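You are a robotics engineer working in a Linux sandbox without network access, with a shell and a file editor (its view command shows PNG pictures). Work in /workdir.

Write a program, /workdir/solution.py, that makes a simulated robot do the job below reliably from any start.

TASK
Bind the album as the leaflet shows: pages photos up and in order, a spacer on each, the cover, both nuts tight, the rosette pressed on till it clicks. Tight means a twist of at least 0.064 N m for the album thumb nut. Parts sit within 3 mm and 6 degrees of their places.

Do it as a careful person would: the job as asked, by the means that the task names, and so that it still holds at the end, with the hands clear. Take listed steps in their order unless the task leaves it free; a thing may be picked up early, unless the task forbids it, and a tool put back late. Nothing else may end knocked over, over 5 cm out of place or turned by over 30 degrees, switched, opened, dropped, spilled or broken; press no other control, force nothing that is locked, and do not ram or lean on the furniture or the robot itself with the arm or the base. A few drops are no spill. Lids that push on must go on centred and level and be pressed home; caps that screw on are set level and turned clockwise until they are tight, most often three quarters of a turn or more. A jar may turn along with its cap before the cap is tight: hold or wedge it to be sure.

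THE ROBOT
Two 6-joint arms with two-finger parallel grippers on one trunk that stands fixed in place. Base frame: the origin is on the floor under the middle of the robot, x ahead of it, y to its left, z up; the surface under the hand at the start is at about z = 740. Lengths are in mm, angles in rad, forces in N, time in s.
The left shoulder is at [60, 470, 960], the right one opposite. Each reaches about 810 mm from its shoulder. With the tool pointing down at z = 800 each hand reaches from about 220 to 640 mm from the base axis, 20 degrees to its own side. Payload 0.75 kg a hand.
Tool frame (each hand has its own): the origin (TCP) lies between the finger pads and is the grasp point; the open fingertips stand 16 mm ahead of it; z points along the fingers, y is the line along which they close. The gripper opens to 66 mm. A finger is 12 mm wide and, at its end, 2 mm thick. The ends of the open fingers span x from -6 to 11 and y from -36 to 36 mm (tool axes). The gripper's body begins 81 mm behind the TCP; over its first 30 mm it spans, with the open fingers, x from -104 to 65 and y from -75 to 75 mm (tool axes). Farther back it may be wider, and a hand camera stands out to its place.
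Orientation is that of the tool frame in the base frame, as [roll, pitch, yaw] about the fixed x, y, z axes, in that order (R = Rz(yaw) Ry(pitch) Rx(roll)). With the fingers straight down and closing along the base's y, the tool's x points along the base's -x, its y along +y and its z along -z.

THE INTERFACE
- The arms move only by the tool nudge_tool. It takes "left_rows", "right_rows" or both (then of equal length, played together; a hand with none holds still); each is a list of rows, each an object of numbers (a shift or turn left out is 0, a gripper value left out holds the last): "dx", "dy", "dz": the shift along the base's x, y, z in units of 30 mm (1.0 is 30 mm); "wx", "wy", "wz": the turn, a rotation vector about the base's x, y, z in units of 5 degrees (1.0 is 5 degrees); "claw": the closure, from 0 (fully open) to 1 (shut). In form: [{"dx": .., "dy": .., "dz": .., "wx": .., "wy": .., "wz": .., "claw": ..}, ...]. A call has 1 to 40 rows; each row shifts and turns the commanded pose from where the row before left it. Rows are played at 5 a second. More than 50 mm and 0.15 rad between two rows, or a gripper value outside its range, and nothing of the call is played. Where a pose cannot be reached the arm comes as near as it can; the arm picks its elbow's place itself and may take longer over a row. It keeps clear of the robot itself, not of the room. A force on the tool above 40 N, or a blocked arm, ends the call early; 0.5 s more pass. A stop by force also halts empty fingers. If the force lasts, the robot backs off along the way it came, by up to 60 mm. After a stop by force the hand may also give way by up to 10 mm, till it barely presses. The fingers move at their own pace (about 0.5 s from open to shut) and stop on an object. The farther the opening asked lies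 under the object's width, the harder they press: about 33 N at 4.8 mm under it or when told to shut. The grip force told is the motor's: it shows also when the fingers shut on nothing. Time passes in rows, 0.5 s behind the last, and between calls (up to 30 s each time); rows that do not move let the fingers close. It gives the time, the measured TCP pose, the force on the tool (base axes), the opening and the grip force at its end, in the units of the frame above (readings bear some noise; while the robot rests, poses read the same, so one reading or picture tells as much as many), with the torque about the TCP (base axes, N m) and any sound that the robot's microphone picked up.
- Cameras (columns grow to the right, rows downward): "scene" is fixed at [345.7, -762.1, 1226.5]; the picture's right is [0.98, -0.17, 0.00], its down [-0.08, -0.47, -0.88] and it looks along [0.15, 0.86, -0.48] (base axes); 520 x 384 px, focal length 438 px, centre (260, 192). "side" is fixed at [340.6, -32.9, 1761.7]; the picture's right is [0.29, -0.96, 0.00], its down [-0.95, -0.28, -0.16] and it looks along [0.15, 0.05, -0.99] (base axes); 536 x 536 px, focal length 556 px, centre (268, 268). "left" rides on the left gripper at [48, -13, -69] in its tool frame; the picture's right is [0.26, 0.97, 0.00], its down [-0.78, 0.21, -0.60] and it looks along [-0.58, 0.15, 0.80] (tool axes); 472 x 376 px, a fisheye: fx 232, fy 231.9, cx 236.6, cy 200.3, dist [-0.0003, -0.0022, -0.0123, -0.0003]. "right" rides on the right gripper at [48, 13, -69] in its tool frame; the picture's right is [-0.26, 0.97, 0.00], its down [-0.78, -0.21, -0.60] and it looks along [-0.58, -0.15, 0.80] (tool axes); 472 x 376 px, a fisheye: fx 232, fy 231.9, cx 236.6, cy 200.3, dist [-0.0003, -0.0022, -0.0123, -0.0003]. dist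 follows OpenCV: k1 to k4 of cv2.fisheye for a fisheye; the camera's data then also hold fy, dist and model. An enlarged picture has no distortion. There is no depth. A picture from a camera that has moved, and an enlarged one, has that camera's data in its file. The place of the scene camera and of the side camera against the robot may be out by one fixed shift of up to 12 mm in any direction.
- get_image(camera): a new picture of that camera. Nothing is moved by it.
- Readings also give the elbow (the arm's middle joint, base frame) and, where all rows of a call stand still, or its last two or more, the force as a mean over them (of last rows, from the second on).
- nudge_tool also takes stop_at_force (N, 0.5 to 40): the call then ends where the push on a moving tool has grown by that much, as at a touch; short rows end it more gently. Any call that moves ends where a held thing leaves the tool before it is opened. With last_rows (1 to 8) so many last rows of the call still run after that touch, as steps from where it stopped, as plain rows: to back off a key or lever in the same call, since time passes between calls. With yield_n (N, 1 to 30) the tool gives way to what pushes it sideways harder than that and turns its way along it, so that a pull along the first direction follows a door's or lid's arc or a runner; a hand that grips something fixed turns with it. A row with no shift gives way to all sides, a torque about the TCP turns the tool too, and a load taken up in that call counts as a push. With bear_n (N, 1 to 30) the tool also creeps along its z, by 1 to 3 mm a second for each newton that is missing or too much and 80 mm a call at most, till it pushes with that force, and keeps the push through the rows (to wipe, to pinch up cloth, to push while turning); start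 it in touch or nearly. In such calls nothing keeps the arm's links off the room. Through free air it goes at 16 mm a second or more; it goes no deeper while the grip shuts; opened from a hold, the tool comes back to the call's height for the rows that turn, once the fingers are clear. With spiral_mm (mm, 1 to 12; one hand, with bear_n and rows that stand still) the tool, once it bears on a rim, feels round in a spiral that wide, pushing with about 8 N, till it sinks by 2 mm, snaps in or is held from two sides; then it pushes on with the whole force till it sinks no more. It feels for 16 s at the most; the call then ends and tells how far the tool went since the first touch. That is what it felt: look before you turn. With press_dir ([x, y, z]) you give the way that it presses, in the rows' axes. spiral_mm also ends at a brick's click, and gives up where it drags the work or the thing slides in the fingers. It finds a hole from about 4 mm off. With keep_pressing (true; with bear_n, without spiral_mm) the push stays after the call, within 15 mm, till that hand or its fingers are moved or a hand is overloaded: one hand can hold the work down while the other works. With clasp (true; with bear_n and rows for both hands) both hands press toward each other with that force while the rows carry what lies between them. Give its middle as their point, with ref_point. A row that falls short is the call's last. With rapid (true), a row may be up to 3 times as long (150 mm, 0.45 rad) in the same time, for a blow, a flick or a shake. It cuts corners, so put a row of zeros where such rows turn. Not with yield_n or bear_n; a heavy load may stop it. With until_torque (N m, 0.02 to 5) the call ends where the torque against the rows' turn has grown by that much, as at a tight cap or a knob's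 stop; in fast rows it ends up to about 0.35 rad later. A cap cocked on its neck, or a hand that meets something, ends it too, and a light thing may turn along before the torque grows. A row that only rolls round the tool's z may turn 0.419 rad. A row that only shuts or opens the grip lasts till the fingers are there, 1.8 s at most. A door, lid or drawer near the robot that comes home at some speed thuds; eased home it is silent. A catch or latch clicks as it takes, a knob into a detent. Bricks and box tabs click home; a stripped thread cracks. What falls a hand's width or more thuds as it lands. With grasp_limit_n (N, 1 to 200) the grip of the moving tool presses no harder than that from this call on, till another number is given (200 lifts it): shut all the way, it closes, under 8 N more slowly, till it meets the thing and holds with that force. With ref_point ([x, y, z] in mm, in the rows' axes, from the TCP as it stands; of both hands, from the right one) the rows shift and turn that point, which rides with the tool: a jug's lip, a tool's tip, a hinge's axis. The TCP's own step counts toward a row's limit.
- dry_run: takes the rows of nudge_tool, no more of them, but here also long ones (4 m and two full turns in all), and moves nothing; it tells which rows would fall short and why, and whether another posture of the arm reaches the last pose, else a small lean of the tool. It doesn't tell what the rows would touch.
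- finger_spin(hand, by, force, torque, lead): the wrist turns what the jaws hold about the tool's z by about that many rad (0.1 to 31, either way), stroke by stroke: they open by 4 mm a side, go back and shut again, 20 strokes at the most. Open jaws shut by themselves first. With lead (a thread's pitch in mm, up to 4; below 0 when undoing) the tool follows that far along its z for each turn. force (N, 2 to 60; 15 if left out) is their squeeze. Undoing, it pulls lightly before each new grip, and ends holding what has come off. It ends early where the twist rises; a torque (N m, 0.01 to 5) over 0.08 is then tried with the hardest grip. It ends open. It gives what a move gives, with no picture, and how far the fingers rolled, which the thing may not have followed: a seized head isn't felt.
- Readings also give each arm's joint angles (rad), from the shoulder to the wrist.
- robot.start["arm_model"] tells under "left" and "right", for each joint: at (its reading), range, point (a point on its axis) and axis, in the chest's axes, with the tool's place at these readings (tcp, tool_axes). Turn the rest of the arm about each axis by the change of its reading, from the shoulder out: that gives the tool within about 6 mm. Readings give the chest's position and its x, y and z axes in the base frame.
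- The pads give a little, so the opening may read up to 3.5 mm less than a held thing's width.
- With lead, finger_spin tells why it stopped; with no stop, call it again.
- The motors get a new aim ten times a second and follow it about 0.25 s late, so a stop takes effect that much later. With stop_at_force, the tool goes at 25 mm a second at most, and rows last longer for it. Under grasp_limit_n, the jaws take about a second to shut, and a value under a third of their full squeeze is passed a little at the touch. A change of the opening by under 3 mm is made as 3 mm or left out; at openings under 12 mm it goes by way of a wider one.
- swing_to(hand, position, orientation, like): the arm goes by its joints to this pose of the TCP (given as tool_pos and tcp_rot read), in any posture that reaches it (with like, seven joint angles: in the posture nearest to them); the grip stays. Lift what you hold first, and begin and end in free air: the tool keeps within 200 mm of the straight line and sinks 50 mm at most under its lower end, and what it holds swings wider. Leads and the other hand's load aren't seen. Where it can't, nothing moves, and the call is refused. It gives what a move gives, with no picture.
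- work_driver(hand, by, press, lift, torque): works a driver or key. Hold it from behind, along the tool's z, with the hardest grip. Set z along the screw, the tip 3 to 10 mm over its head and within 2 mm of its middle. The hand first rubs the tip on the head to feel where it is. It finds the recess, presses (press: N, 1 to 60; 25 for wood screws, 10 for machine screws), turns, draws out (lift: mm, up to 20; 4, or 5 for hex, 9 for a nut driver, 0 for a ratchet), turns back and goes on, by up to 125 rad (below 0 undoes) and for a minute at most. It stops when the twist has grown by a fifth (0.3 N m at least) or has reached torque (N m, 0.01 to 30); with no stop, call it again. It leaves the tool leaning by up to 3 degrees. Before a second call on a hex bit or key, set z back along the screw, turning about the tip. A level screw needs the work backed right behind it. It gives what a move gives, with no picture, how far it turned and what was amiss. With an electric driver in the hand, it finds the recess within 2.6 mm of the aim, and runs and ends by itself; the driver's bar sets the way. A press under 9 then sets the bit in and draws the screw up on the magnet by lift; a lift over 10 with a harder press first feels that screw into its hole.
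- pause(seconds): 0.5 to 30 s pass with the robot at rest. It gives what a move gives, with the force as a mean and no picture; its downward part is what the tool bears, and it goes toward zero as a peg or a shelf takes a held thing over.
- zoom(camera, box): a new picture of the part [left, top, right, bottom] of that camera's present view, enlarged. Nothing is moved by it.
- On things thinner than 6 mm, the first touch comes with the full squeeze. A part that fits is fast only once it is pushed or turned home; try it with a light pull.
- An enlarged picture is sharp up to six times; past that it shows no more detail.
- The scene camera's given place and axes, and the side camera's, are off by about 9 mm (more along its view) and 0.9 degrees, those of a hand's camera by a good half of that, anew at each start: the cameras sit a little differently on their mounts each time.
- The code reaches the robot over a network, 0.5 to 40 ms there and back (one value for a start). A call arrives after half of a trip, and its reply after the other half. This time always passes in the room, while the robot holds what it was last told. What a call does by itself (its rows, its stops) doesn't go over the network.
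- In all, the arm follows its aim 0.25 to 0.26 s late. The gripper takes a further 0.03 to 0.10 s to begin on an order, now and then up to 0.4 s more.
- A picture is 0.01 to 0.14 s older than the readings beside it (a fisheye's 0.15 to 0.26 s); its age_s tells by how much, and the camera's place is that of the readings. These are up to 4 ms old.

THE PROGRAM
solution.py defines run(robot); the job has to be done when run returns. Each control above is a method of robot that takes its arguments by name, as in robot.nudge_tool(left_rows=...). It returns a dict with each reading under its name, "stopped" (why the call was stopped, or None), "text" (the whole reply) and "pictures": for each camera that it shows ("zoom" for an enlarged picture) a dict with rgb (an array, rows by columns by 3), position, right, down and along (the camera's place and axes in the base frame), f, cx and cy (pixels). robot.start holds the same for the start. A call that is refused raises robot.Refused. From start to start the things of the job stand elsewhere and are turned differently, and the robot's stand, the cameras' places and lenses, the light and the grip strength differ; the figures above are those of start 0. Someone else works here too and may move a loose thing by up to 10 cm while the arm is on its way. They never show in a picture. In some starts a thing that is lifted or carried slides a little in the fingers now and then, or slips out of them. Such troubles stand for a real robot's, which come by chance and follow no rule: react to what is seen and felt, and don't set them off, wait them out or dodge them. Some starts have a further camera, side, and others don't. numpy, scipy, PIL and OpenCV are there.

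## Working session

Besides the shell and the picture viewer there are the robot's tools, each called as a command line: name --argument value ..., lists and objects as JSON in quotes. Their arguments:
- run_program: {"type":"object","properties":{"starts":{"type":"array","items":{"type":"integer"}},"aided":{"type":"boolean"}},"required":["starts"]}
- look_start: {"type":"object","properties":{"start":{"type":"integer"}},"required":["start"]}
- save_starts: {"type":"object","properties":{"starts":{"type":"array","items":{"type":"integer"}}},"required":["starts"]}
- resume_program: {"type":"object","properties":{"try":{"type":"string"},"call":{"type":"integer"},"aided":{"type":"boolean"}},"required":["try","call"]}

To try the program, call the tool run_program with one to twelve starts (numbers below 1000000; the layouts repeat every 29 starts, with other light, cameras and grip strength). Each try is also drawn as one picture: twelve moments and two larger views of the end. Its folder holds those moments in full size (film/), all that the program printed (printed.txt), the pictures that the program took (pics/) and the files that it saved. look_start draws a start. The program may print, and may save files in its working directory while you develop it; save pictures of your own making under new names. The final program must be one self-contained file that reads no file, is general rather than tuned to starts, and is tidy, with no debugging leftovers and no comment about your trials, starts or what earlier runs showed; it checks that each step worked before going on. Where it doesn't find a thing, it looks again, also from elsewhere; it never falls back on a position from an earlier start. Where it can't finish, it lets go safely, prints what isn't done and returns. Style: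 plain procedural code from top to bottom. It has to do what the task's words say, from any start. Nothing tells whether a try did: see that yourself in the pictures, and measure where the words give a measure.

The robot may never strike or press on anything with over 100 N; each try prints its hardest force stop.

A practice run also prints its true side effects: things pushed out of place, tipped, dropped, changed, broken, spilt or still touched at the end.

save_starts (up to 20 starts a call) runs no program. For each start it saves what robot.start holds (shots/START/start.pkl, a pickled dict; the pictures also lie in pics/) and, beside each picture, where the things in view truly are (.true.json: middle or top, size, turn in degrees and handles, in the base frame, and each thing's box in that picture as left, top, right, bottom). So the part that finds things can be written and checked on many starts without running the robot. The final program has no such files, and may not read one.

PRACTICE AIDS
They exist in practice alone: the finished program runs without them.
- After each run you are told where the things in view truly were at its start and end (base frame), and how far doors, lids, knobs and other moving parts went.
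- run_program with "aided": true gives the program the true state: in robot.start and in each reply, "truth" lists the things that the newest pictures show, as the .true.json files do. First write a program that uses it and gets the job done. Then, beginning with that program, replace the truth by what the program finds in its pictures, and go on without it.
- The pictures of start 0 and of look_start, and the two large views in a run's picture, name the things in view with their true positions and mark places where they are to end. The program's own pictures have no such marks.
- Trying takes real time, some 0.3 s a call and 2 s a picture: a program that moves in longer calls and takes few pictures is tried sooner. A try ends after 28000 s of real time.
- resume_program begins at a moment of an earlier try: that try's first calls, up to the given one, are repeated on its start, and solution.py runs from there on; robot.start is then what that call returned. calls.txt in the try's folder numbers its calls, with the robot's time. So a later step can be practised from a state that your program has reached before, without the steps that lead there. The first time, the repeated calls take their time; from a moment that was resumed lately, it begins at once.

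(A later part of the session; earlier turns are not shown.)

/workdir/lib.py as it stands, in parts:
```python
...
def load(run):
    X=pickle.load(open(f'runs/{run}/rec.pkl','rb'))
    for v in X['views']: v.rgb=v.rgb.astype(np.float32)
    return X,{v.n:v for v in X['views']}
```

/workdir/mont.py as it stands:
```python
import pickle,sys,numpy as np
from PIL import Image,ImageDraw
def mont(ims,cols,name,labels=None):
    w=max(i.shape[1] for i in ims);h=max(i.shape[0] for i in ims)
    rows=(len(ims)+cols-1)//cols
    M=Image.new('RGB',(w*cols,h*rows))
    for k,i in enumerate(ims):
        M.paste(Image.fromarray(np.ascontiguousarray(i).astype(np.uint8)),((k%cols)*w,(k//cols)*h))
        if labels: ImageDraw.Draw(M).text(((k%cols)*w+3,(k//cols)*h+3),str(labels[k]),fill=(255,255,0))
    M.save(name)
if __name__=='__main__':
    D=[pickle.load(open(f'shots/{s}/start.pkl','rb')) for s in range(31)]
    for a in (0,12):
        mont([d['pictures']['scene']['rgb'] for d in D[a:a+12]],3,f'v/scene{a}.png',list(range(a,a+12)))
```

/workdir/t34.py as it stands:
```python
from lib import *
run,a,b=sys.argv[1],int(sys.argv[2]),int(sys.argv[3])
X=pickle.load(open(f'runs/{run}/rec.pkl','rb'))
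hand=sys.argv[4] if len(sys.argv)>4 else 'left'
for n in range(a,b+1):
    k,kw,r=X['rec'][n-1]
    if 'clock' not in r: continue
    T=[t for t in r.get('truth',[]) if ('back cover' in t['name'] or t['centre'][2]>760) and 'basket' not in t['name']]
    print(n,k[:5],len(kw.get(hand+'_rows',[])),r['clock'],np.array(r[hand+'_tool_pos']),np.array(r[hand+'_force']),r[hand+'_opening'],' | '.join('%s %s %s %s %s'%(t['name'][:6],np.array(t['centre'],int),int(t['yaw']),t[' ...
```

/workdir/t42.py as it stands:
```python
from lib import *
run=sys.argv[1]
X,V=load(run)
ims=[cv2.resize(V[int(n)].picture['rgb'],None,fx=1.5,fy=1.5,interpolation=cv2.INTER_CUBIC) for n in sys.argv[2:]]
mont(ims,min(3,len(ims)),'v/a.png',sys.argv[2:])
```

```bash
cd /workdir && ls runs | tail -12 && cut -c1-220 runs/033_start8/printed.txt | head -150
```

```text
032_start16
032_start27
032_start6
032_start8
033_start1
033_start11
033_start13
033_start16
033_start27
033_start3
033_start6
033_start8
mount right [-5.3  -0.94 -8.52 -0.   -0.01 -0.  ] 92 92 0.08566128634390091
board right 598 0.17222359323928535 [-570.43 -111.17 -745.56   -0.     -0.      0.06   -0.      0.      0.     -0.07    0.02   -0.01    1.02   -0.01   14.42]
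rim [0.78 1.52 2.66]
mount left [ 2.13 -0.58 -3.97 -0.   -0.01 -0.  ] 92 92 0.0609188514737727
board left 522 0.18245949556812016 [-544.18 -100.11 -744.24   -0.      0.      0.02    0.     -0.01   -0.      0.06    0.01   -0.      1.15   -0.01   14.28]
  locate left 475 0.88 0.14 [ -3.6  -3.9  -5.9   7.6 -19.   -0.9]
rim [1.04 3.03 6.17]
  locate left 340 0.88 0.14 [ 4.7  1.5  0.5 -3.1 -3.3 -1.3]
  found red page 0.64 1.0 [ 72.4 244.5   8.6] -0.0 False
  found cream page 0.73 1.0 [-80.9 155.3   9.2] 0.0 False
  found green page 0.91 1.0 [-80.4 334.5   7.6] -0.0 False
  found pink page 0.75 1.0 [ 73.2 155.    8.3] -0.0 False
  found blue page 0.86 1.0 [-81.3 244.2  10. ] 0.0 False
  found back cover 0.9 1.0 [-54.1  -1.3  -1.6] 0.0 False
  found front cover 0.72 1.0 [  74.8 -154.7    6.5] 0.0 False
  found spacer 0.9 0.98 [ -79.8 -342.1    6.4] 0.0 False
  found spacer 0.86 0.98 [ -80.1 -149.8    6.9] 0.0 False
  found spacer 0.81 0.98 [ -79.2 -246.1    6.4] -0.0 False
  found spacer 0.81 0.98 [ -79.8 -294.2    6.3] 0.0 False
  found spacer 0.79 0.99 [ -79.3 -197.9    6.7] -0.0 False
  found nut 0.93 1.0 [-193.4  -60.     1.7] -0.0 False
  locate right 191 0.8 0.18 [ 1.6 -0.8  3.7  2.2  1.9 -4.4]
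  found nut 0.84 1.0 [  16.  -431.     1.4] 0.0 False
  found rosette 0.58 1.0 [ 150.8 -262.9    0.8] 0.0 False
  sight back cover 0.99 [-1.   1.4 -0.2  4.3 -6.7 -4.2]
CHECKPOINT prepare call 44 real 86
  plan red page 0.0 left (31, 0, 0) -0.0 None
  sight red page 0.98 [ 2.7  0.6 -1.7 -9.6  0.8  4.9]
  pick red page [ 0.4 -0.9  0.3  3.  13.9 -0.5] [-0.2 -1.3 -0.2  2.  15.4  1.4] 55.0
  hold 0.75 [  3.4   0.3  -2.4   0.6 179.5   3.6] 55.0
  above [ 0.3  0.5  5.5 -2.  -1.2  4.7]
  hold 0.97 [  -3.3   -0.2   -2.1   -1.3 -108.7   -1.2] 55.0
  hold 0.98 [ -0.1  -0.    0.1   0.2 -18.6   1.2] 55.0
  in True [ -1.3   0.5  -7.1   4.6 -15.5  -4.4]
  hold 0.97 [ 0.2  0.   0.1  0.5  7.5 -0.1] 55.0
  down [24.5  0.9] [ 0.1  0.6 24.6 -6.3  1.  -6.9]
  release [-0.3  0.8  0.5 -4.6 -3.  -4.4]
  posts 0.88 0.0 [[40.2, 20.2], [-45.0, 15.0]]
  seated 0.99 0.54 0.9 2.1 [-0.9  1.6  0.8 -6.1  3.4 -8.5]
CHECKPOINT stack_up red page call 65 real 149
  plan spacer 5.4 left (36, -34, 0) 0.0 None
  sight spacer 0.99 [ 0.2 -0.   0.  -4.8  1.3 -1.4]
  pick spacer [ 0.8  0.1  0.8  4.3  0.1 -1.4] [0.9 0.9 1.6 4.9 1.7 5.7] 14.7
  hold 1.0 [ 0.2  0.3  0.  -0.3 -2.3  0.6] 14.7
  above [ 0.  -0.4  5.7  0.1 -1.6  1.2]
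  hold 1.0 [ 0.  -0.  -0.1 -0.4 -0.8  0.3] 14.7
  hold 0.94 [ 0.1 -0.1  0.2 -0.6  1.5  0.8] 14.7
  in False [-0.7 -0.8 -4.9 -2.5  3.4 -1.3]
  hold 0.96 [-0.   0.1 -0.1  0.2 -3.8 -0.4] 14.7
  down [24.1  1.4] [-0.7 -0.9 24.   2.3 -3.2 -7.4]
  release [ 0.  -0.8  5.3 -2.8 -5.6 -7. ]
  posts 0.86 0.0 [[40.4, 19.6], [-45.0, 15.0]]
  seated 0.98 0.61 0.4 0.3 [ 0.2 -0.   0.3 -1.6 -0.9 -4.3]
CHECKPOINT stack_up spacer call 85 real 208
  plan cream page 0.0 left (31, 0, 0) 0.0 None
  sight cream page 1.0 [ 0.9 -0.2 -2.1 -3.5 -0.  -1. ]
  pick cream page [-0.6  1.4 -1.1 10.9 10.4 -0.2] [-0.1  1.8 -0.8  6.7  7.3  9.8] 55.0
  hold 0.96 [ 0.   0.2 -0.2  3.3  2.  10.3] 55.0
  above [-0.2  0.7  5.2 -0.3  2.3 -0.8]
  hold 0.98 [ 0.1  0.   0.  -1.6  4.2 -0.2] 55.0
   [call 97 nudge_tool] stopped in row 7 (left hand): the held thing left the tool; the commanded pose is now the measured one
  found cream page 0.38 0.81 [-44.6  23.5   3.6] 180.0 False
  plan cream page 201.2 left (10, -34, 3.141592653589793) 180.0 None
  sight cream page 0.63 [ -9.6  -9.8   2.1 -23.4   9.7 -19.3]
  found cream page 0.56 0.65 [-52.1 -15.7   7.3] 0.0 False
  found cream page 0.61 0.74 [-52.6 -13.1  17.8] 0.0 False
  found cream page 0.57 0.58 [-50.5  -9.8  34.1] 0.0 False
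  found cream page 0.55 0.62 [-51.1 -13.3  10.1] -0.0 False
  found cream page 0.62 0.79 [-53.2 -12.1  20.6] -0.0 False
  plan cream page 0.0 left (31, 0, 0) -0.0 None
  sight cream page 0.66 [-1.7  3.6  2.3 13.5 15.8 13.7]
  found cream page 0.46 0.75 [-38.1  -6.8   1.8] 0.0 False
  found cream page 0.44 0.64 [-51.4  -5.2  19.7] 6.0 False
  found cream page 0.5 0.91 [-52.1 -10.8  36.7] 0.0 False
  plan cream page 0.0 left (31, 0, 0) 0.0 None
  sight cream page 0.73 [  2.1   0.5   0.9  29.  -12.8   2.7]
  pick cream page [-0.5 -0.5  0.5 -0.   4.   0.1] [ 5.5 11.5 -2.2 20.1  8.  12.7] 4.2
  plan cream page 0.0 left (31, 0, 0) 0.0 None
  sight cream page 0 
  found cream page 0.39 0.89 [-61.2 -31.   20.2] 177.0 False
  plan cream page 8.9 left (31, -12, 3.141592653589793) 177.0 (array([-231.,   -3.,   -6.]), np.float64(52.0))
  sight cream page 0 
  found cream page 0.37 0.55 [ 143.3 -185.3    5.5] -89.0 False
  found cream page 0.38 0.53 [ 130.6 -178.3   17.6] -90.0 False
  found cream page 0.38 0.91 [-61.3 -31.3  20.1] 176.0 False
  plan cream page 8.9 left (31, -12, 3.141592653589793) 176.0 (array([-231.,   -3.,   -6.]), np.float64(52.0))
  sight cream page 0 
  found cream page 0.36 0.47 [ 142.3 -185.2    5.5] -91.0 False
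  found cream page 0.35 0.84 [-54.4 -51.    7. ] 0.0 False
  plan cream page 43.4 left (31, -12, 0) 0.0 None
  sight cream page 0.86 [-0.1 -0.3 -1.  23.2 -4.6  1.2]
  pick cream page [-1.3  1.5 -3.5 22.8 14.9  8.1] [-1.1  1.5 -3.3 23.3 13.5  7.1] 55.0
  hold 0.83 [-0.3  0.2 -0.  16.1  6.2  6.2] 55.0
  above [ 0.2  0.1  5.7  1.7  1.4 -3. ]
  hold 0.85 [ 0.2 -0.   0.1  1.1  5.6 -1.1] 55.0
  hold 0.87 [-0.4  0.1  0.6 25.5  7.6  6. ] 55.0
  in True [ 1.  -2.4  1.8 23.8 -5.  -1.5]
  hold 0.86 [ 0.2  0.   0.1  3.8  2.5 -0.3] 55.0
  above [-0.4 -0.8  5.6 -0.2  1.  -5.7]
  hold 0.85 [-0.2 -0.  -0.1 -0.1 -6.5  1.2] 55.0
  hold 0.87 [-0.1 -0.   0.4  5.2 10.  -5.5] 55.0
  in True [ 1.9 -1.1  2.3  5.3 -2.2 -8.4]
  hold 0.86 [ 0.  -0.   0.1  1.6 -4.4 -0.1] 55.0
  above [ 0.8 -0.5  6.1 -3.7 -1.5 -0.2]
  hold 0.85 [ 0.1  0.  -0.  -1.7  1.7 -1.1] 55.0
  hold 0.87 [ 0.   0.   0.1  6.1 11.5  0.9] 55.0
  in True [ 2.  -0.7  2.4  5.4  1.1 -4.7]
  hold 0.85 [-0.1 -0.   0.  -0.9 -7.3  0.8] 55.0
  above [ 0.3 -0.4  5.7 -1.5 -0.  -2.9]
  hold 0.85 [ 0.1  0.1  0.1  1.   5.1 -1.2] 55.0
  hold 0.85 [-0.4 -0.  -0.3  0.9  3.7  0.7] 55.0
  in False [ 2.   0.   2.3 -2.  -9.6  2.3]
  hold 0.83 [ 0.2 -0.   0.1  1.   8.4  0.2] 55.0
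  above [ 0.2  0.4  5.  -1.3  0.5 -0.1]
  hold 0.84 [-0.  -0.  -0.1 -2.1 -1.9 -0.2] 55.0
  hold 0.86 [ 0.1  0.  -0.   1.8  9.5 -0.9] 55.0
  in False [ 1.4 -1.1  2.4  0.5 -1.  -3.6]
  hold 0.86 [ 0.  -0.   0.1  2.  -0.5  0.4] 55.0
  above [ 0.3  0.1  5.4 -0.  -1.4 -1.1]
  hold 0.84 [-0.   0.   0.  -1.  -0.4 -0.4] 55.0
  hold 0.86 [-0.1  0.  -0.   4.8 10.7 -0.5] 55.0
  in True [  1.8  -2.5   2.4   5.   -1.  -13.1]
  hold 0.85 [ 0.1  0.   0.2  0.4 -0.  -0.9] 55.0
  above [-1.1  0.6  5.3  3.3  1.6 -5.7]
  hold 0.85 [0.  0.  0.  0.5 0.9 0.2] 55.0
  hold 0.84 [-0.5  0.  -0.2  8.8  2.6  1.8] 55.0
  in True [  1.7  -2.3   2.1   7.4 -10.4  -8.1]
  release [-0.4 -0.7  1.1 -7.9  0.2  0. ]
  plan cream page 50.2 left (36, 0, 0) 0.0 None
  sight cream page 0.84 [ -0.8  -0.8  -0.1 -10.1  -3.9  13.7]
  pick cream page [-1.6  0.8 -3.6  6.7  5.7 -1. ] [-1.1  0.7 -3.4  4.5  3.5 -0.1] 55.0
  hold 0.82 [-0.4  0.2 -0.  11.5 -9.8 -1.8] 55.0
  above [-0.3  0.6  5.2  0.7  2.8  2.9]
  hold 0.84 [ 0.1 -0.1  0.   2.5  2.5  0.1] 55.0
  hold 0.85 [ 0.1  0.   0.4 11.4 13.5  3.4] 55.0
  in False [ 1.8 -1.1  2.1 11.5  2.4  0.2]
  hold 0.83 [-0.1  0.   0.   1.7 -2.6  1.1] 55.0
  above [ 1.  -0.4  6.1 -1.7 -3.2  4. ]
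  hold 0.84 [-0.   0.1  0.  -1.5  0.1 -0.6] 55.0
  hold 0.85 [-0.3 -0.  -0.   5.1 -0.6  1.1] 55.0
  in False [ 0.8 -0.6  2.3  2.9 -8.3 -4.6]
  hold 0.88 [ 0.2 -0.1  0.1  2.   2.4  1.2] 55.0
  above [-0.1 -0.3  5.7 -1.4  0.7 -2.2]
  hold 0.85 [-0.   0.   0.1 -0.3 -0.1 -0.1] 55.0
  hold 0.84 [ 0.   0.   0.3  7.5 12.2  0.7] 55.0
  in True [ 2.3 -1.7  2.2  9.7 -0.9 -6.7]
  hold 0.86 [-0.1 -0.  -0.   1.4 -5.2  0.4] 55.0
  above [ 0.2 -0.6  6.8 -2.1 -1.9  0. ]
  hold 0.87 [-0.   0.   0.   0.5 -0.7 -0.2] 55.0
  hold 0.84 [ 0.1  0.   0.2  3.4 14.4  0.7] 55.0
```

```bash
cd /workdir && python3 t34.py 033_start8 86 130 | cut -c1-260; python3 - <<'E'
from lib import *
X,V=load('033_start8')
print([n for n in V if 86<n<150])
E
```

```text
86 nudge 14 180.0 [467.7 250.9 789.9] [ 0.5  1.4 -1.4] 65.9 album  [505 100 765] -90 0 [746 784]
87 swing 0 180.7 [467.8 250.8 790. ] [ 0.9  0.4 -1.7] 65.9 album  [505 100 765] -90 0 [746 784]
89 nudge 10 183.4 [467.1 249.5 771.4] [-0.8 -0.9 -1.6] 65.9 album  [505 100 765] -90 0 [746 784]
90 nudge 7 185.3 [468.2 249.  766.8] [-0.8  1.  -0.1] 65.9 album  [505 100 765] -90 0 [746 784]
91 nudge 2 186.7 [467.7 248.6 766.5] [-1.2  1.   0. ] 55.0 album  [505 100 765] -90 0 [746 784]
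92 nudge 23 191.8 [492.7  95.9 814.3] [-2.7  3.3 -1.4] 55.0 cream  [504 100 803] -89 1 [800 806] | album  [505 100 765] -90 0 [746 784]
93 swing 0 192.5 [492.7  95.9 814.3] [ 0.5 -0.1 -0.1] 55.0 cream  [504 100 803] -89 1 [800 806] | album  [505 100 765] -90 0 [746 784]
95 nudge 14 196.2 [493.   97.  803.1] [-3.3  4.3 -0.3] 55.0 cream  [505 101 792] -90 0 [789 794] | album  [505 100 765] -90 0 [746 784]
97 nudge 40 198.5 [497.7  92.9 817.3] [ 0.7 -0.8  0.9] 37.8 cream  [509  93 769] -89 35 [751 788] | album  [505 100 765] -90 0 [746 784]
98 nudge 2 199.6 [497.3  92.7 817. ] [ 1.4 -2.3  0.7] 65.9 cream  [509  93 769] -89 35 [751 788] | album  [505 100 765] -90 0 [746 784]
99 nudge 12 202.6 [496.5  92.9 873.9] [ 2.5 -0.8 -2. ] 65.9 cream  [509  93 769] -89 35 [751 788] | album  [505 100 765] -90 0 [746 784]
100 swing 0 203.4 [494.9  94.1 869.3] [-0.5 -0.6  2.1] 65.9 cream  [509  93 769] -89 35 [751 788] | album  [505 100 765] -90 0 [746 784]
101 nudge 9 205.7 [497.5  93.8 847.7] [ 1.  -2.1 -1.1] 65.9 cream  [509  93 769] -89 35 [751 788] | album  [505 100 765] -90 0 [746 784]
102 swing 0 206.4 [497.5  93.8 847.7] [ 2.1 -1.3 -0.8] 65.9 cream  [509  93 769] -89 35 [751 788] | album  [505 100 765] -90 0 [746 784]
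104 nudge 17 212.9 [543.5 123.3 782.3] [-3.1  1.2 -0.2] 65.9 cream  [509  93 769] -89 34 [751 788] | album  [505 100 765] -90 0 [746 784]
105 swing 0 213.6 [543.5 123.4 782.4] [-2.2  1.5 -0.9] 65.9 cream  [509  93 769] -89 34 [751 788] | album  [505 100 765] -90 0 [746 784]
107 nudge 2 214.7 [543.6 123.4 782.5] [-2.   1.5 -1.2] 65.9 cream  [509  93 769] -89 34 [751 788] | album  [505 100 765] -90 0 [746 784]
108 nudge 17 218.7 [544.4 124.1 852.1] [-5.6  5.2 -0.8] 65.9 cream  [509  93 769] -89 34 [751 788] | album  [505 100 765] -90 0 [746 784]
109 swing 0 219.4 [544.5 124.1 852.1] [-5.1  4.9 -1.2] 65.9 cream  [509  93 769] -89 34 [751 788] | album  [505 100 765] -90 0 [746 784]
111 nudge 15 226.5 [545.8 124.3 900.5] [ 6.6 -3.8  2. ] 65.9 cream  [509  93 769] -89 34 [751 788] | album  [505 100 765] -90 0 [746 784]
112 swing 0 227.2 [545.6 124.  900.3] [-3.6  0.9 -1.5] 65.9 cream  [509  93 769] -89 34 [751 788] | album  [505 100 765] -90 0 [746 784]
114 nudge 14 233.1 [495.   86.3 800.9] [ 1.5 -1.8 -0.3] 65.9 cream  [509  93 769] -89 34 [751 788] | album  [505 100 765] -90 0 [746 784]
115 swing 0 233.8 [495.1  86.2 801.1] [-0.4  0.9 -0.7] 65.9 cream  [509  93 769] -89 34 [751 788] | album  [505 100 765] -90 0 [746 784]
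117 nudge 2 235.0 [495.2  86.  801.3] [-0.3  0.2 -0.8] 65.9 cream  [509  93 769] -89 34 [751 788] | album  [505 100 765] -90 0 [746 784]
118 nudge 14 238.3 [495.1  86.2 849.7] [-0.1  0.4 -0.2] 65.9 cream  [509  93 769] -89 34 [751 788] | album  [505 100 765] -90 0 [746 784]
119 swing 0 239.0 [495.1  86.2 849.7] [-0.5  0.2 -0.2] 65.9 cream  [509  93 769] -89 34 [751 788] | album  [505 100 765] -90 0 [746 784]
121 nudge 8 244.5 [495.5  85.9 816.3] [-2.4  2.8 -1. ] 65.9 cream  [509  93 769] -89 34 [751 788] | album  [505 100 765] -90 0 [746 784]
122 swing 0 245.2 [495.6  86.  816.6] [-2.9  4.1 -1.1] 65.9 cream  [509  93 769] -89 34 [751 788] | album  [505 100 765] -90 0 [746 784]
124 nudge 9 247.8 [499.3  85.6 803.8] [ 0.9 -1.   0.2] 65.9 cream  [509  93 769] -89 34 [751 788] | album  [505 100 765] -90 0 [746 784]
125 nudge 8 249.9 [498.6  86.4 796.3] [-1.9  2.9 -0.9] 65.9 cream  [509  93 769] -89 34 [751 788] | album  [505 100 765] -90 0 [746 784]
126 nudge 2 253.4 [492.7  74.7 799. ] [ 4.1 -7.8 -1.1] 4.2 cream  [505  78 781] -38 89 [751 810] | album  [505 101 765] -90 0 [746 784]
127 nudge 2 254.7 [499.9  85.7 797.9] [-1.   0.3  0. ] 65.5 cream  [505  66 776] 90 113 [750 803] | album  [505 101 765] -90 0 [746 783]
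128 nudge 12 257.8 [498.7  86.2 820. ] [-3.7  4.9  0.3] 65.5 album  [505 101 765] -90 0 [746 784]
129 swing 0 258.5 [498.8  86.1 820.1] [-1.5  1.8  0.3] 65.5 album  [505 101 765] -90 0 [746 784]
[88, 94, 96, 103, 106, 110, 113, 116, 120, 123, 130, 134, 137, 140, 143, 148]
```

```bash
cd /workdir && grep -a "left the tool" runs/*/printed.txt | cut -c1-120; for r in runs/033_* runs/032_* runs/031_*; do echo $r $(grep -ac "  pick" $r/printed.txt); done; ls runs/033_start8
```

```text
runs/026_start1/printed.txt:   [call 305 nudge_tool] left joints allow a turn about the tool's z of: [0.873, -5.061] | s
runs/030_start1/printed.txt:  shut 25 [  3.  -2.  -1. -10.  -9.   2.]   [call 395 nudge_tool] stopped in row 11 (left ha
runs/030_start1/printed.txt:  shut 0 [ 2. -1. -0. -9. -7.  4.]   [call 399 nudge_tool] stopped in row 11 (left hand): th
runs/030_start1/printed.txt:  shut 0 [  2.  -2.  -1. -10. -10.   3.]   [call 403 nudge_tool] stopped in row 11 (left han
runs/030_start1/printed.txt:  shut 0 [ 2. -1. -0. -9. -2.  5.]   [call 407 nudge_tool] stopped in row 11 (left hand): th
runs/030_start1/printed.txt:  shut 0 [ 2. -2. -1. -9. -9.  2.]   [call 411 nudge_tool] stopped in row 10 (left hand): th
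runs/030_start1/printed.txt:  shut 0 [  1.  -2.   0. -14.  -3.  -1.]   [call 415 nudge_tool] stopped in row 10 (left han
runs/030_start1/printed.txt:  shut 0 [ 2. -1.  0. -9. -5.  6.]   [call 419 nudge_tool] stopped in row 6 (left hand): the
runs/030_start1/printed.txt:  shut 0 [ 1. -2. -0. -8. -1. -1.]   [call 423 nudge_tool] stopped in row 12 (left hand): th
runs/032_start16/printed.txt:   [call 58 nudge_tool] stopped in row 11 (left hand): the held thing left the tool; the co
runs/032_start16/printed.txt:   [call 479 nudge_tool] stopped in row 2 (left hand): the held thing left the tool; the co
runs/033_start16/printed.txt:   [call 477 nudge_tool] stopped in row 1 (left hand): the held thing left the tool; the co
runs/033_start8/printed.txt:   [call 97 nudge_tool] stopped in row 7 (left hand): the held thing left the tool; the comm
runs/033_start1 19
runs/033_start11 21
runs/033_start13 12
runs/033_start16 18
runs/033_start27 23
runs/033_start3 12
runs/033_start6 20
runs/033_start8 9
runs/032_start16 11
runs/032_start27 9
runs/032_start6 4
runs/032_start8 5
runs/031_start1 0
calls.txt
film
film.png
pics
printed.txt
rec.pkl
solution.py
states.pkl
```

```bash
cd /workdir && python3 t42.py 033_start8 94 96 103 110 113 116 120 123 130
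```

```text
(no output)
```

View /workdir/v/a.png

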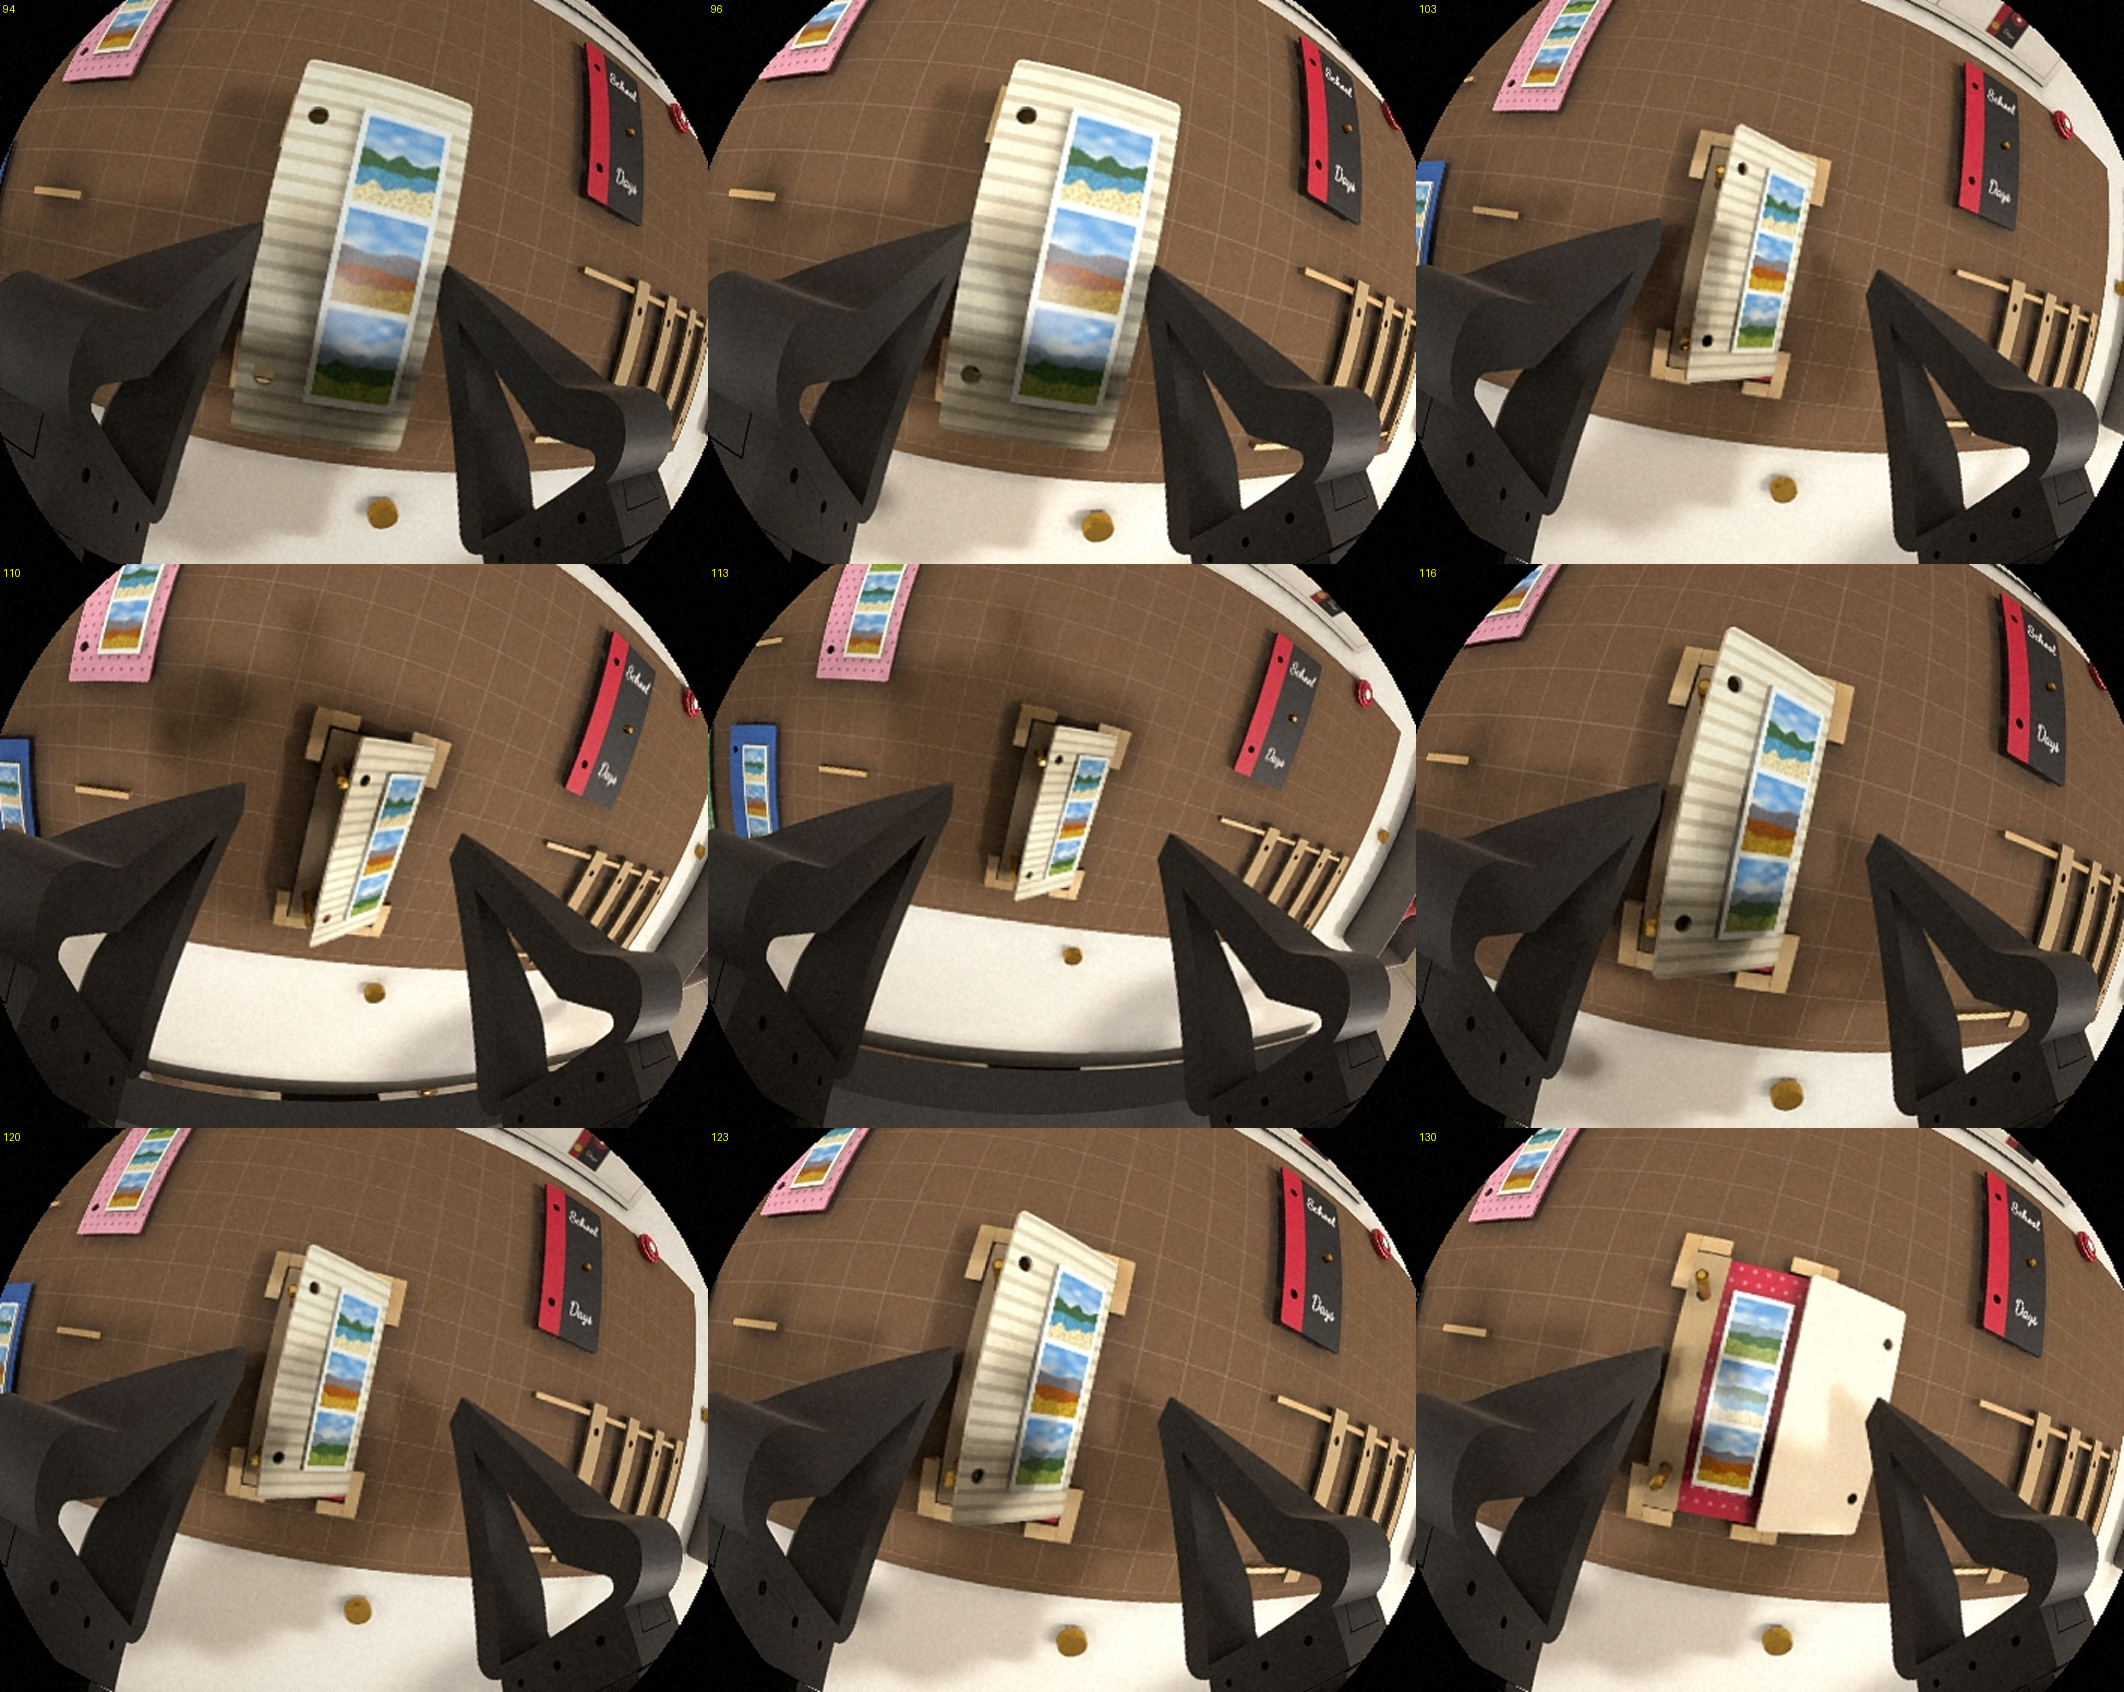

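```bash
cd /workdir && grep -an "CHECKPOINT" runs/033_start3/printed.txt | tail -4; awk '/CHECKPOINT stack_up front cover/{f=1} f' runs/033_start3/printed.txt | cut -c1-230 | head -130
```

```text
166:CHECKPOINT stack_up blue page call 281 real 950
180:CHECKPOINT stack_up spacer call 303 real 1122
199:CHECKPOINT stack_up front cover call 329 real 1238
283:CHECKPOINT screw_on nut call 506 real 4126
CHECKPOINT stack_up front cover call 329 real 1238
  plan nut 7.3 right (39, 0, 0) -15.0 None
  sight nut 1.0 [ 0.2  0.5 -1.9 17.9 17.1 -0. ]
  pick nut [-0.2  0.4  0.2 -3.8  8.8 -1.1] [ 0.2  0.2  0.4 -5.1  6.5  0.2] 17.1
  hold 1.0 [ 0.8  0.1 -0.   1.   0.9 -0. ] 17.1
  post 0.93 [-0.2 -0.6  0. ] 12
  above [ 0.4 -1.5  4.7 -5.8  0.3 -3.1]
  hold 1.0 [ 0.   0.1 -0.   0.6  0.8 -0. ] 17.1
  hold 1.0 [ 0.   0.  -0.   1.   0.2 -0. ] 17.1
  in False [ 0.3  0.6 -2.1  1.4 -2.3 -1.4]
  started [-0.02  1.76 -3.63] [546  21 788] -171 1 | [505   1 765] -90 1 |
  nut 1.0 [ 0.6  1.  -0.2  1.8  0.2 -0. ] 34.4 0.0 [545  20 788] -171 0 | [505   0 765] -90 0 |
   shut [ 0. -2. -2.] 16.7  turn 33.0 -0.05 798.8 [545  21 788] 157 1 | [505   1 765] -90 1 |
   shut [ 0. -2. -2.] 16.6  turn 32.0 -0.02 805.4 [545  21 788] 125 1 | [505   1 765] -90 1 |
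   shut [-0. -2. -3.] 16.7  turn 32.0 0.03 812.2 [545  21 788] 94 1 | [505   1 765] -90 1 |
   shut [ 0. -1. -2.] 16.7  turn 32.0 0.0 819.1 [545  21 788] 64 1 | [505   1 766] -90 1 |
   shut [-0. -1. -3.] 16.8  turn 33.0 -0.06 824.5 [545  21 788] 34 0 | [505   1 765] -90 0 |
   shut [ 0. -1. -3.] 16.8  turn 33.0 -0.04 830.0 [545  21 788] 2 1 | [505   1 765] -90 1 |
   shut [-0. -1. -3.] 16.9  turn 33.0 -0.09 835.2 [545  21 788] -29 1 | [505   1 765] -90 1 |
   shut [ 0. -1. -3.] 16.7  turn 33.0 -0.01 840.6 [545  21 788] -60 1 | [505   1 766] -90 1 |
  nut 1.0 [ 0.   0.  -0.2  1.8  1.3 -0. ] 33.9 0.73 [545  21 788] -60 0 | [505   1 765] -90 0 |
   shut [ 1. -3. -2.] 16.9  turn 33.0 -0.05 847.9 [545  20 788] -92 0 | [504   0 765] -90 0 |
   shut [ 1. -2. -3.] 17.1  turn 33.0 -0.08 853.3 [544  20 788] -126 0 | [504   0 765] -90 0 |
   shut [ 1. -2. -2.] 17.1  turn 33.0 0.01 858.8 [544  21 787] -161 1 | [504   1 765] -90 1 |
   shut [ 0. -2. -2.] 17.1  turn 33.0 -0.09 864.3 [544  21 787] 164 0 | [504   1 765] -90 0 |
   shut [-0. -1. -2.] 16.9  turn 33.0 -0.04 870.1 [544  21 787] 130 1 | [504   1 765] -90 1 |
   shut [-0. -2. -3.] 16.8  turn 33.0 -0.05 875.5 [544  21 787] 97 1 | [504   1 765] -90 1 |
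   shut [-0. -1. -3.] 16.8  turn 33.0 -0.05 881.0 [544  21 787] 65 0 | [504   1 765] -90 0 |
   shut [ 0. -2. -3.] 16.9  turn 33.0 -0.03 886.4 [543  21 787] 33 1 | [503   1 765] -90 1 |
  nut 1.0 [-0.  -0.2 -0.2  3.   0.6 -0. ] 33.2 1.45 [543  21 787] 33 0 | [503   1 765] -90 0 |
   shut [ 0. -2. -3.] 17.1  turn 35.0 -0.09 894.1 [543  20 787] -1 0 | [503   0 765] -90 0 |
   shut [ 0. -2. -3.] 17.1  turn 36.0 -0.06 899.8 [542  21 787] -38 1 | [502   0 765] -90 1 |
   shut [-1. -2. -3.] 17.1  turn 36.0 -0.07 905.2 [542  20 787] -74 0 | [502   0 765] -90 0 |
   shut [-0. -2. -3.] 16.9  turn 36.0 -0.08 911.0 [542  21 787] -110 0 | [502   1 765] -90 0 |
   shut [ 0. -1. -3.] 16.8  turn 35.0 -0.01 917.0 [542  21 787] -145 1 | [502   1 765] -90 1 |
   shut [-1. -1. -3.] 16.9  turn 35.0 0.02 922.6 [542  21 787] -178 1 | [502   1 766] -90 1 |
   shut [-1. -1. -4.] 17.1  turn 36.0 -0.04 928.0 [542  22 787] 147 1 | [502   1 766] -90 2 |
   shut [-1. -2. -3.] 17.1  turn 36.0 -0.1 933.6 [542  21 786] 112 0 | [502   1 765] -90 0 |
  nut 1.0 [-0.2  0.1 -0.2  2.4  1.4 -0. ] 32.6 2.24 [542  21 786] 112 0 | [502   1 765] -90 0 |
   shut [ 1. -3. -3.] 17.1  turn 35.0 -0.09 941.3 [542  20 786] 76 0 | [502   0 765] -90 0 |
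   shut [ 0. -2. -3.] 16.9  turn 36.0 -0.03 946.9 [542  21 786] 39 0 | [502   1 765] -90 0 |
   shut [-0. -2. -3.] 16.9  turn 35.0 -0.1 952.6 [541  20 786] 4 0 | [501   0 765] -90 0 |
   shut [-0. -2. -3.] 17.1  turn 36.0 0.04 958.1 [541  21 786] -31 1 | [501   1 765] -90 0 |
   shut [-1. -2. -4.] 17.1  turn 36.0 -0.0 963.7 [541  21 786] -66 0 | [501   1 765] -90 0 |
   shut [-1. -2. -3.] 17.1  turn 36.0 -0.02 969.4 [541  21 786] -101 1 | [501   1 765] -90 1 |
   shut [-0. -2. -3.] 17.1  turn 36.0 -0.01 975.0 [541  21 786] -137 0 | [501   1 765] -90 0 |
   shut [-0. -2. -3.] 16.9  turn 36.0 -0.09 980.9 [541  20 786] -173 1 | [501   0 765] -90 1 |
  nut 1.0 [ 0.1 -0.6 -0.2  2.8  0.7 -0. ] 32.1 3.04 [541  20 786] -173 0 | [501   0 765] -90 0 |
   shut [ 1. -2. -3.] 16.9  turn 36.0 -0.09 988.5 [540  20 786] 151 0 | [500   0 765] -90 0 |
   shut [ 1. -2. -2.] 17.1  turn 36.0 -0.15 994.4 [540  20 786] 115 1 | [500   0 765] -90 1 |
   shut [ 0. -2. -2.] 17.1  turn 36.0 -0.12 999.8 [539  20 786] 80 0 | [499   0 765] -90 0 |
   shut [ 0. -1. -3.] 17.1  turn 36.0 -0.01 1005.5 [539  21 786] 45 1 | [499   1 765] -90 1 |
   shut [-0. -1. -3.] 16.9  turn 35.0 -0.03 1011.1 [539  21 786] 10 1 | [499   1 765] -90 1 |
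   shut [ 0. -1. -3.] 16.9  turn 36.0 -0.05 1016.7 [539  21 785] -25 0 | [499   1 765] -90 0 |
   shut [ 0. -1. -3.] 17.1  turn 36.0 -0.05 1022.4 [539  21 785] -59 1 | [499   1 765] -90 1 |
   shut [-0. -1. -2.] 17.1  turn 35.0 -0.07 1027.8 [539  21 785] -94 1 | [499   1 765] -90 1 |
  nut 1.0 [-0.1  0.5 -0.2  3.   0.9 -0. ] 31.4 3.83 [539  20 785] -94 0 | [499   0 765] -90 0 |
   shut [ 0. -2. -3.] 17.2  turn 36.0 -0.05 1035.7 [539  20 785] -130 0 | [499   0 765] -90 0 |
   shut [ 1. -2. -3.] 17.1  turn 36.0 -0.06 1041.5 [538  20 785] -166 0 | [498   0 765] -90 0 |
   shut [ 0. -2. -3.] 16.9  turn 36.0 -0.09 1049.8 [538  20 785] 158 0 | [498   0 765] -90 0 |
   shut [-1. -2. -3.] 16.9  turn 36.0 -0.13 1057.3 [538  20 785] 123 0 | [498   0 765] -90 0 |
   shut [-0. -2. -3.] 17.1  turn 36.0 -0.09 1064.3 [538  20 785] 86 0 | [498   0 765] -90 0 |
   shut [-0. -1. -3.] 17.2  turn 36.0 -0.07 1070.0 [538  21 785] 51 1 | [498   1 765] -90 1 |
   shut [-1. -1. -3.] 17.1  turn 35.0 -0.05 1077.2 [538  21 785] 16 1 | [498   1 765] -90 1 |
   shut [-0. -2. -3.] 16.9  turn 36.0 -0.13 1084.5 [538  20 785] -20 0 | [498   0 765] -90 0 |
  nut 1.0 [-0.1 -0.5 -0.2  1.9  0.8 -0. ] 30.7 4.62 [538  20 785] -20 0 | [498   0 765] -90 0 |
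   shut [ 1. -2. -3.] 16.9  turn 35.0 -0.07 1093.8 [537  20 785] -55 0 | [497   0 765] -90 0 |
   shut [ 0. -2. -3.] 17.1  turn 36.0 -0.12 1099.6 [537  20 784] -90 0 | [497   0 765] -90 0 |
   shut [ 0. -2. -3.] 17.1  turn 36.0 -0.1 1108.0 [537  19 784] -126 0 | [497  -1 765] -90 0 |
   shut [-1. -2. -3.] 17.1  turn 36.0 -0.11 1115.5 [536  20 784] -161 0 | [496   0 765] -90 0 |
   shut [-1. -1. -3.] 16.9  turn 35.0 -0.04 1123.3 [536  21 784] 160 0 | [496   0 765] -90 0 |
   shut [-1. -2. -3.] 16.9  turn 35.0 -0.1 1129.7 [536  21 784] 125 1 | [496   0 765] -90 1 |
   shut [-1. -2. -3.] 17.1  turn 36.0 -0.09 1137.4 [536  20 784] 90 0 | [496   0 765] -90 0 |
   shut [-1. -2. -3.] 17.1  turn 36.0 -0.11 1145.4 [536  20 784] 54 0 | [496   0 765] -90 0 |
  nut 1.0 [ 0.  -0.1 -0.2  2.3  0.6 -0. ] 29.9 5.41 [536  20 784] 54 0 | [496   0 765] -90 0 |
   shut [-0. -2. -3.] 17.1  turn 39.0 -0.11 1155.8 [535  20 784] 13 0 | [495   0 765] -90 0 |
   shut [-0. -2. -3.] 16.9  turn 39.0 -0.06 1164.1 [535  20 784] -26 0 | [495   0 765] -90 0 |
   shut [-1. -1. -3.] 17.1  turn 38.0 -0.09 1171.5 [535  21 784] -64 1 | [495   0 765] -90 0 |
   shut [-1.  0. -3.] 17.1  turn 38.0 0.09 1179.5 [535  21 784] -101 1 | [495   1 766] -90 1 |
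   shut [-0. -1. -2.] 16.9  turn 37.0 0.17 1185.6 [535  21 784] -138 1 | [495   1 765] -90 1 |
   shut [-1. -1. -2.] 16.9   [call 493 nudge_tool] stopped in row 3 (right hand): the torque grew by the amount asked; the commanded pose is now the measured one
  turn 1.0 0.07 1189.8 [534  21 786] -137 1 | [494   0 768] -89 1 |
  nut 1.0 [-0.6  0.5 -0.1  0.2  1.6 -0. ] 30.5 5.95 [534  20 783] -137 0 | [494   0 765] -90 0 |
   shut [ 1. -0. -2.] 16.8  feel [ 0.07  0.14  0.11  0.06  0.03  0.05 -0.01  0.04] [535  20 783] -138 0 | [494   0 765] -90 0 |
CHECKPOINT screw_on nut call 506 real 4126
  plan nut 3.1 left (31, 0, 0) 0.0 None
  NOLOCK left
  sight nut 0 
  locate left 437 0.8 0.17 [10.9 -0.6 -0.3 -0.1 -5.8 -1. ]
  found nut 0.81 1.0 [ -3.1 -17.9   8.3] 0.0 False
  plan nut 39.9 left (31, 0, 0) -15.0 None
  sight nut 0 
  locate left 416 0.84 0.19 [-1.5  4.3 -3.3  0.6  6.2 -6.5]
  locate right 535 0.83 0.16 [  5.1  -2.6   3.2  -5.1 -13.    5.9]
  found nut 0.64 0.75 [10.5 30.9  1.1] 0.0 False
  found nut 0.89 1.0 [-8.7 31.3  5.5] -0.0 False
  plan nut 29.2 left (25, 0, 0) -90.0 None
  sight nut 0.3 [-13.  -13.    1.4   4.8   4.8   0. ]
  found nut 0.57 0.28 [-156.4 -148.6    0.1] 0.0 False
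  found nut 0.54 0.28 [-156.2 -108.7   -0. ] 0.0 False
  found nut 0.52 0.3 [-156.2 -182.8   -0.1] 0.0 False
  found nut 0.51 0.28 [157.9  49.3  -0.2] 0.0 False
  found nut 0.49 0.28 [-156.6    5.9   -0.3] 0.0 False
  found nut 0.47 0.28 [157.9  27.5  -0.1] -0.0 False
  found nut 0.47 0.28 [-156.6  -19.8   -0.2] 0.0 False
  found nut 0.46 0.3 [-158.4 -156.     0.2] 0.0 False
  found nut 0.46 0.28 [ 159.2 -121.3    0.1] -0.0 False
  found nut 0.63 0.7 [10.9 30.8  0.7] 0.0 False
  found nut 0.59 0 [ 155.9 -377.     0. ] 0.0 False
  found nut 0.91 1.0 [-8.7 31.1  5. ] -0.0 False
  plan nut 31.7 left (25, 0, 0) -90.0 None
  sight nut 0.38 [-13.  -12.5   1.3   4.3   4.8   0. ]
  found nut 0.51 0.3 [-155.9 -188.1    0.1] 0.0 False
  found nut 0.51 0.28 [-156.4 -111.5    0. ] 0.0 False
  found nut 0.48 0.28 [-156.1   27.6    0.3] 0.0 False
  found nut 0.47 0.28 [157.   34.9   0.5] 0.0 False
  found nut 0.46 0.28 [-157.3 -143.7   -0.4] 0.0 False
  found nut 0.46 0.3 [157.8  50.2  -0. ] -0.0 False
  found nut 0.67 0.72 [11.1 30.9  1.1] -0.0 False
  found nut 0.59 0 [ 158.8 -377.     0. ] 0.0 False
  found nut 0.51 0 [-153.2  378.7    0. ] 0.0 False
  found nut 0.91 1.0 [-8.5 31.2  5.3] -0.0 False
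  plan nut 30.1 left (25, 0, 0) -90.0 None
  sight nut 0.32 [-13.4 -13.7   1.5   5.6   1.6   0. ]
  found nut 0.54 0.28 [-156.5 -155.3   -0. ] 0.0 False
  found nut 0.49 0.28 [158.  -27.8  -0.4] -0.0 False
  found nut 0.49 0.28 [ 159.7 -128.9   -0. ] -0.0 False
  found nut 0.63 0.7 [11.9 30.9  0.6] -0.0 False
  found nut 0.45 0 [ 157.5 -376.1    0. ] 0.0 False
  found nut 0.9 1.0 [-8.3 31.3  5. ] -0.0 False
```

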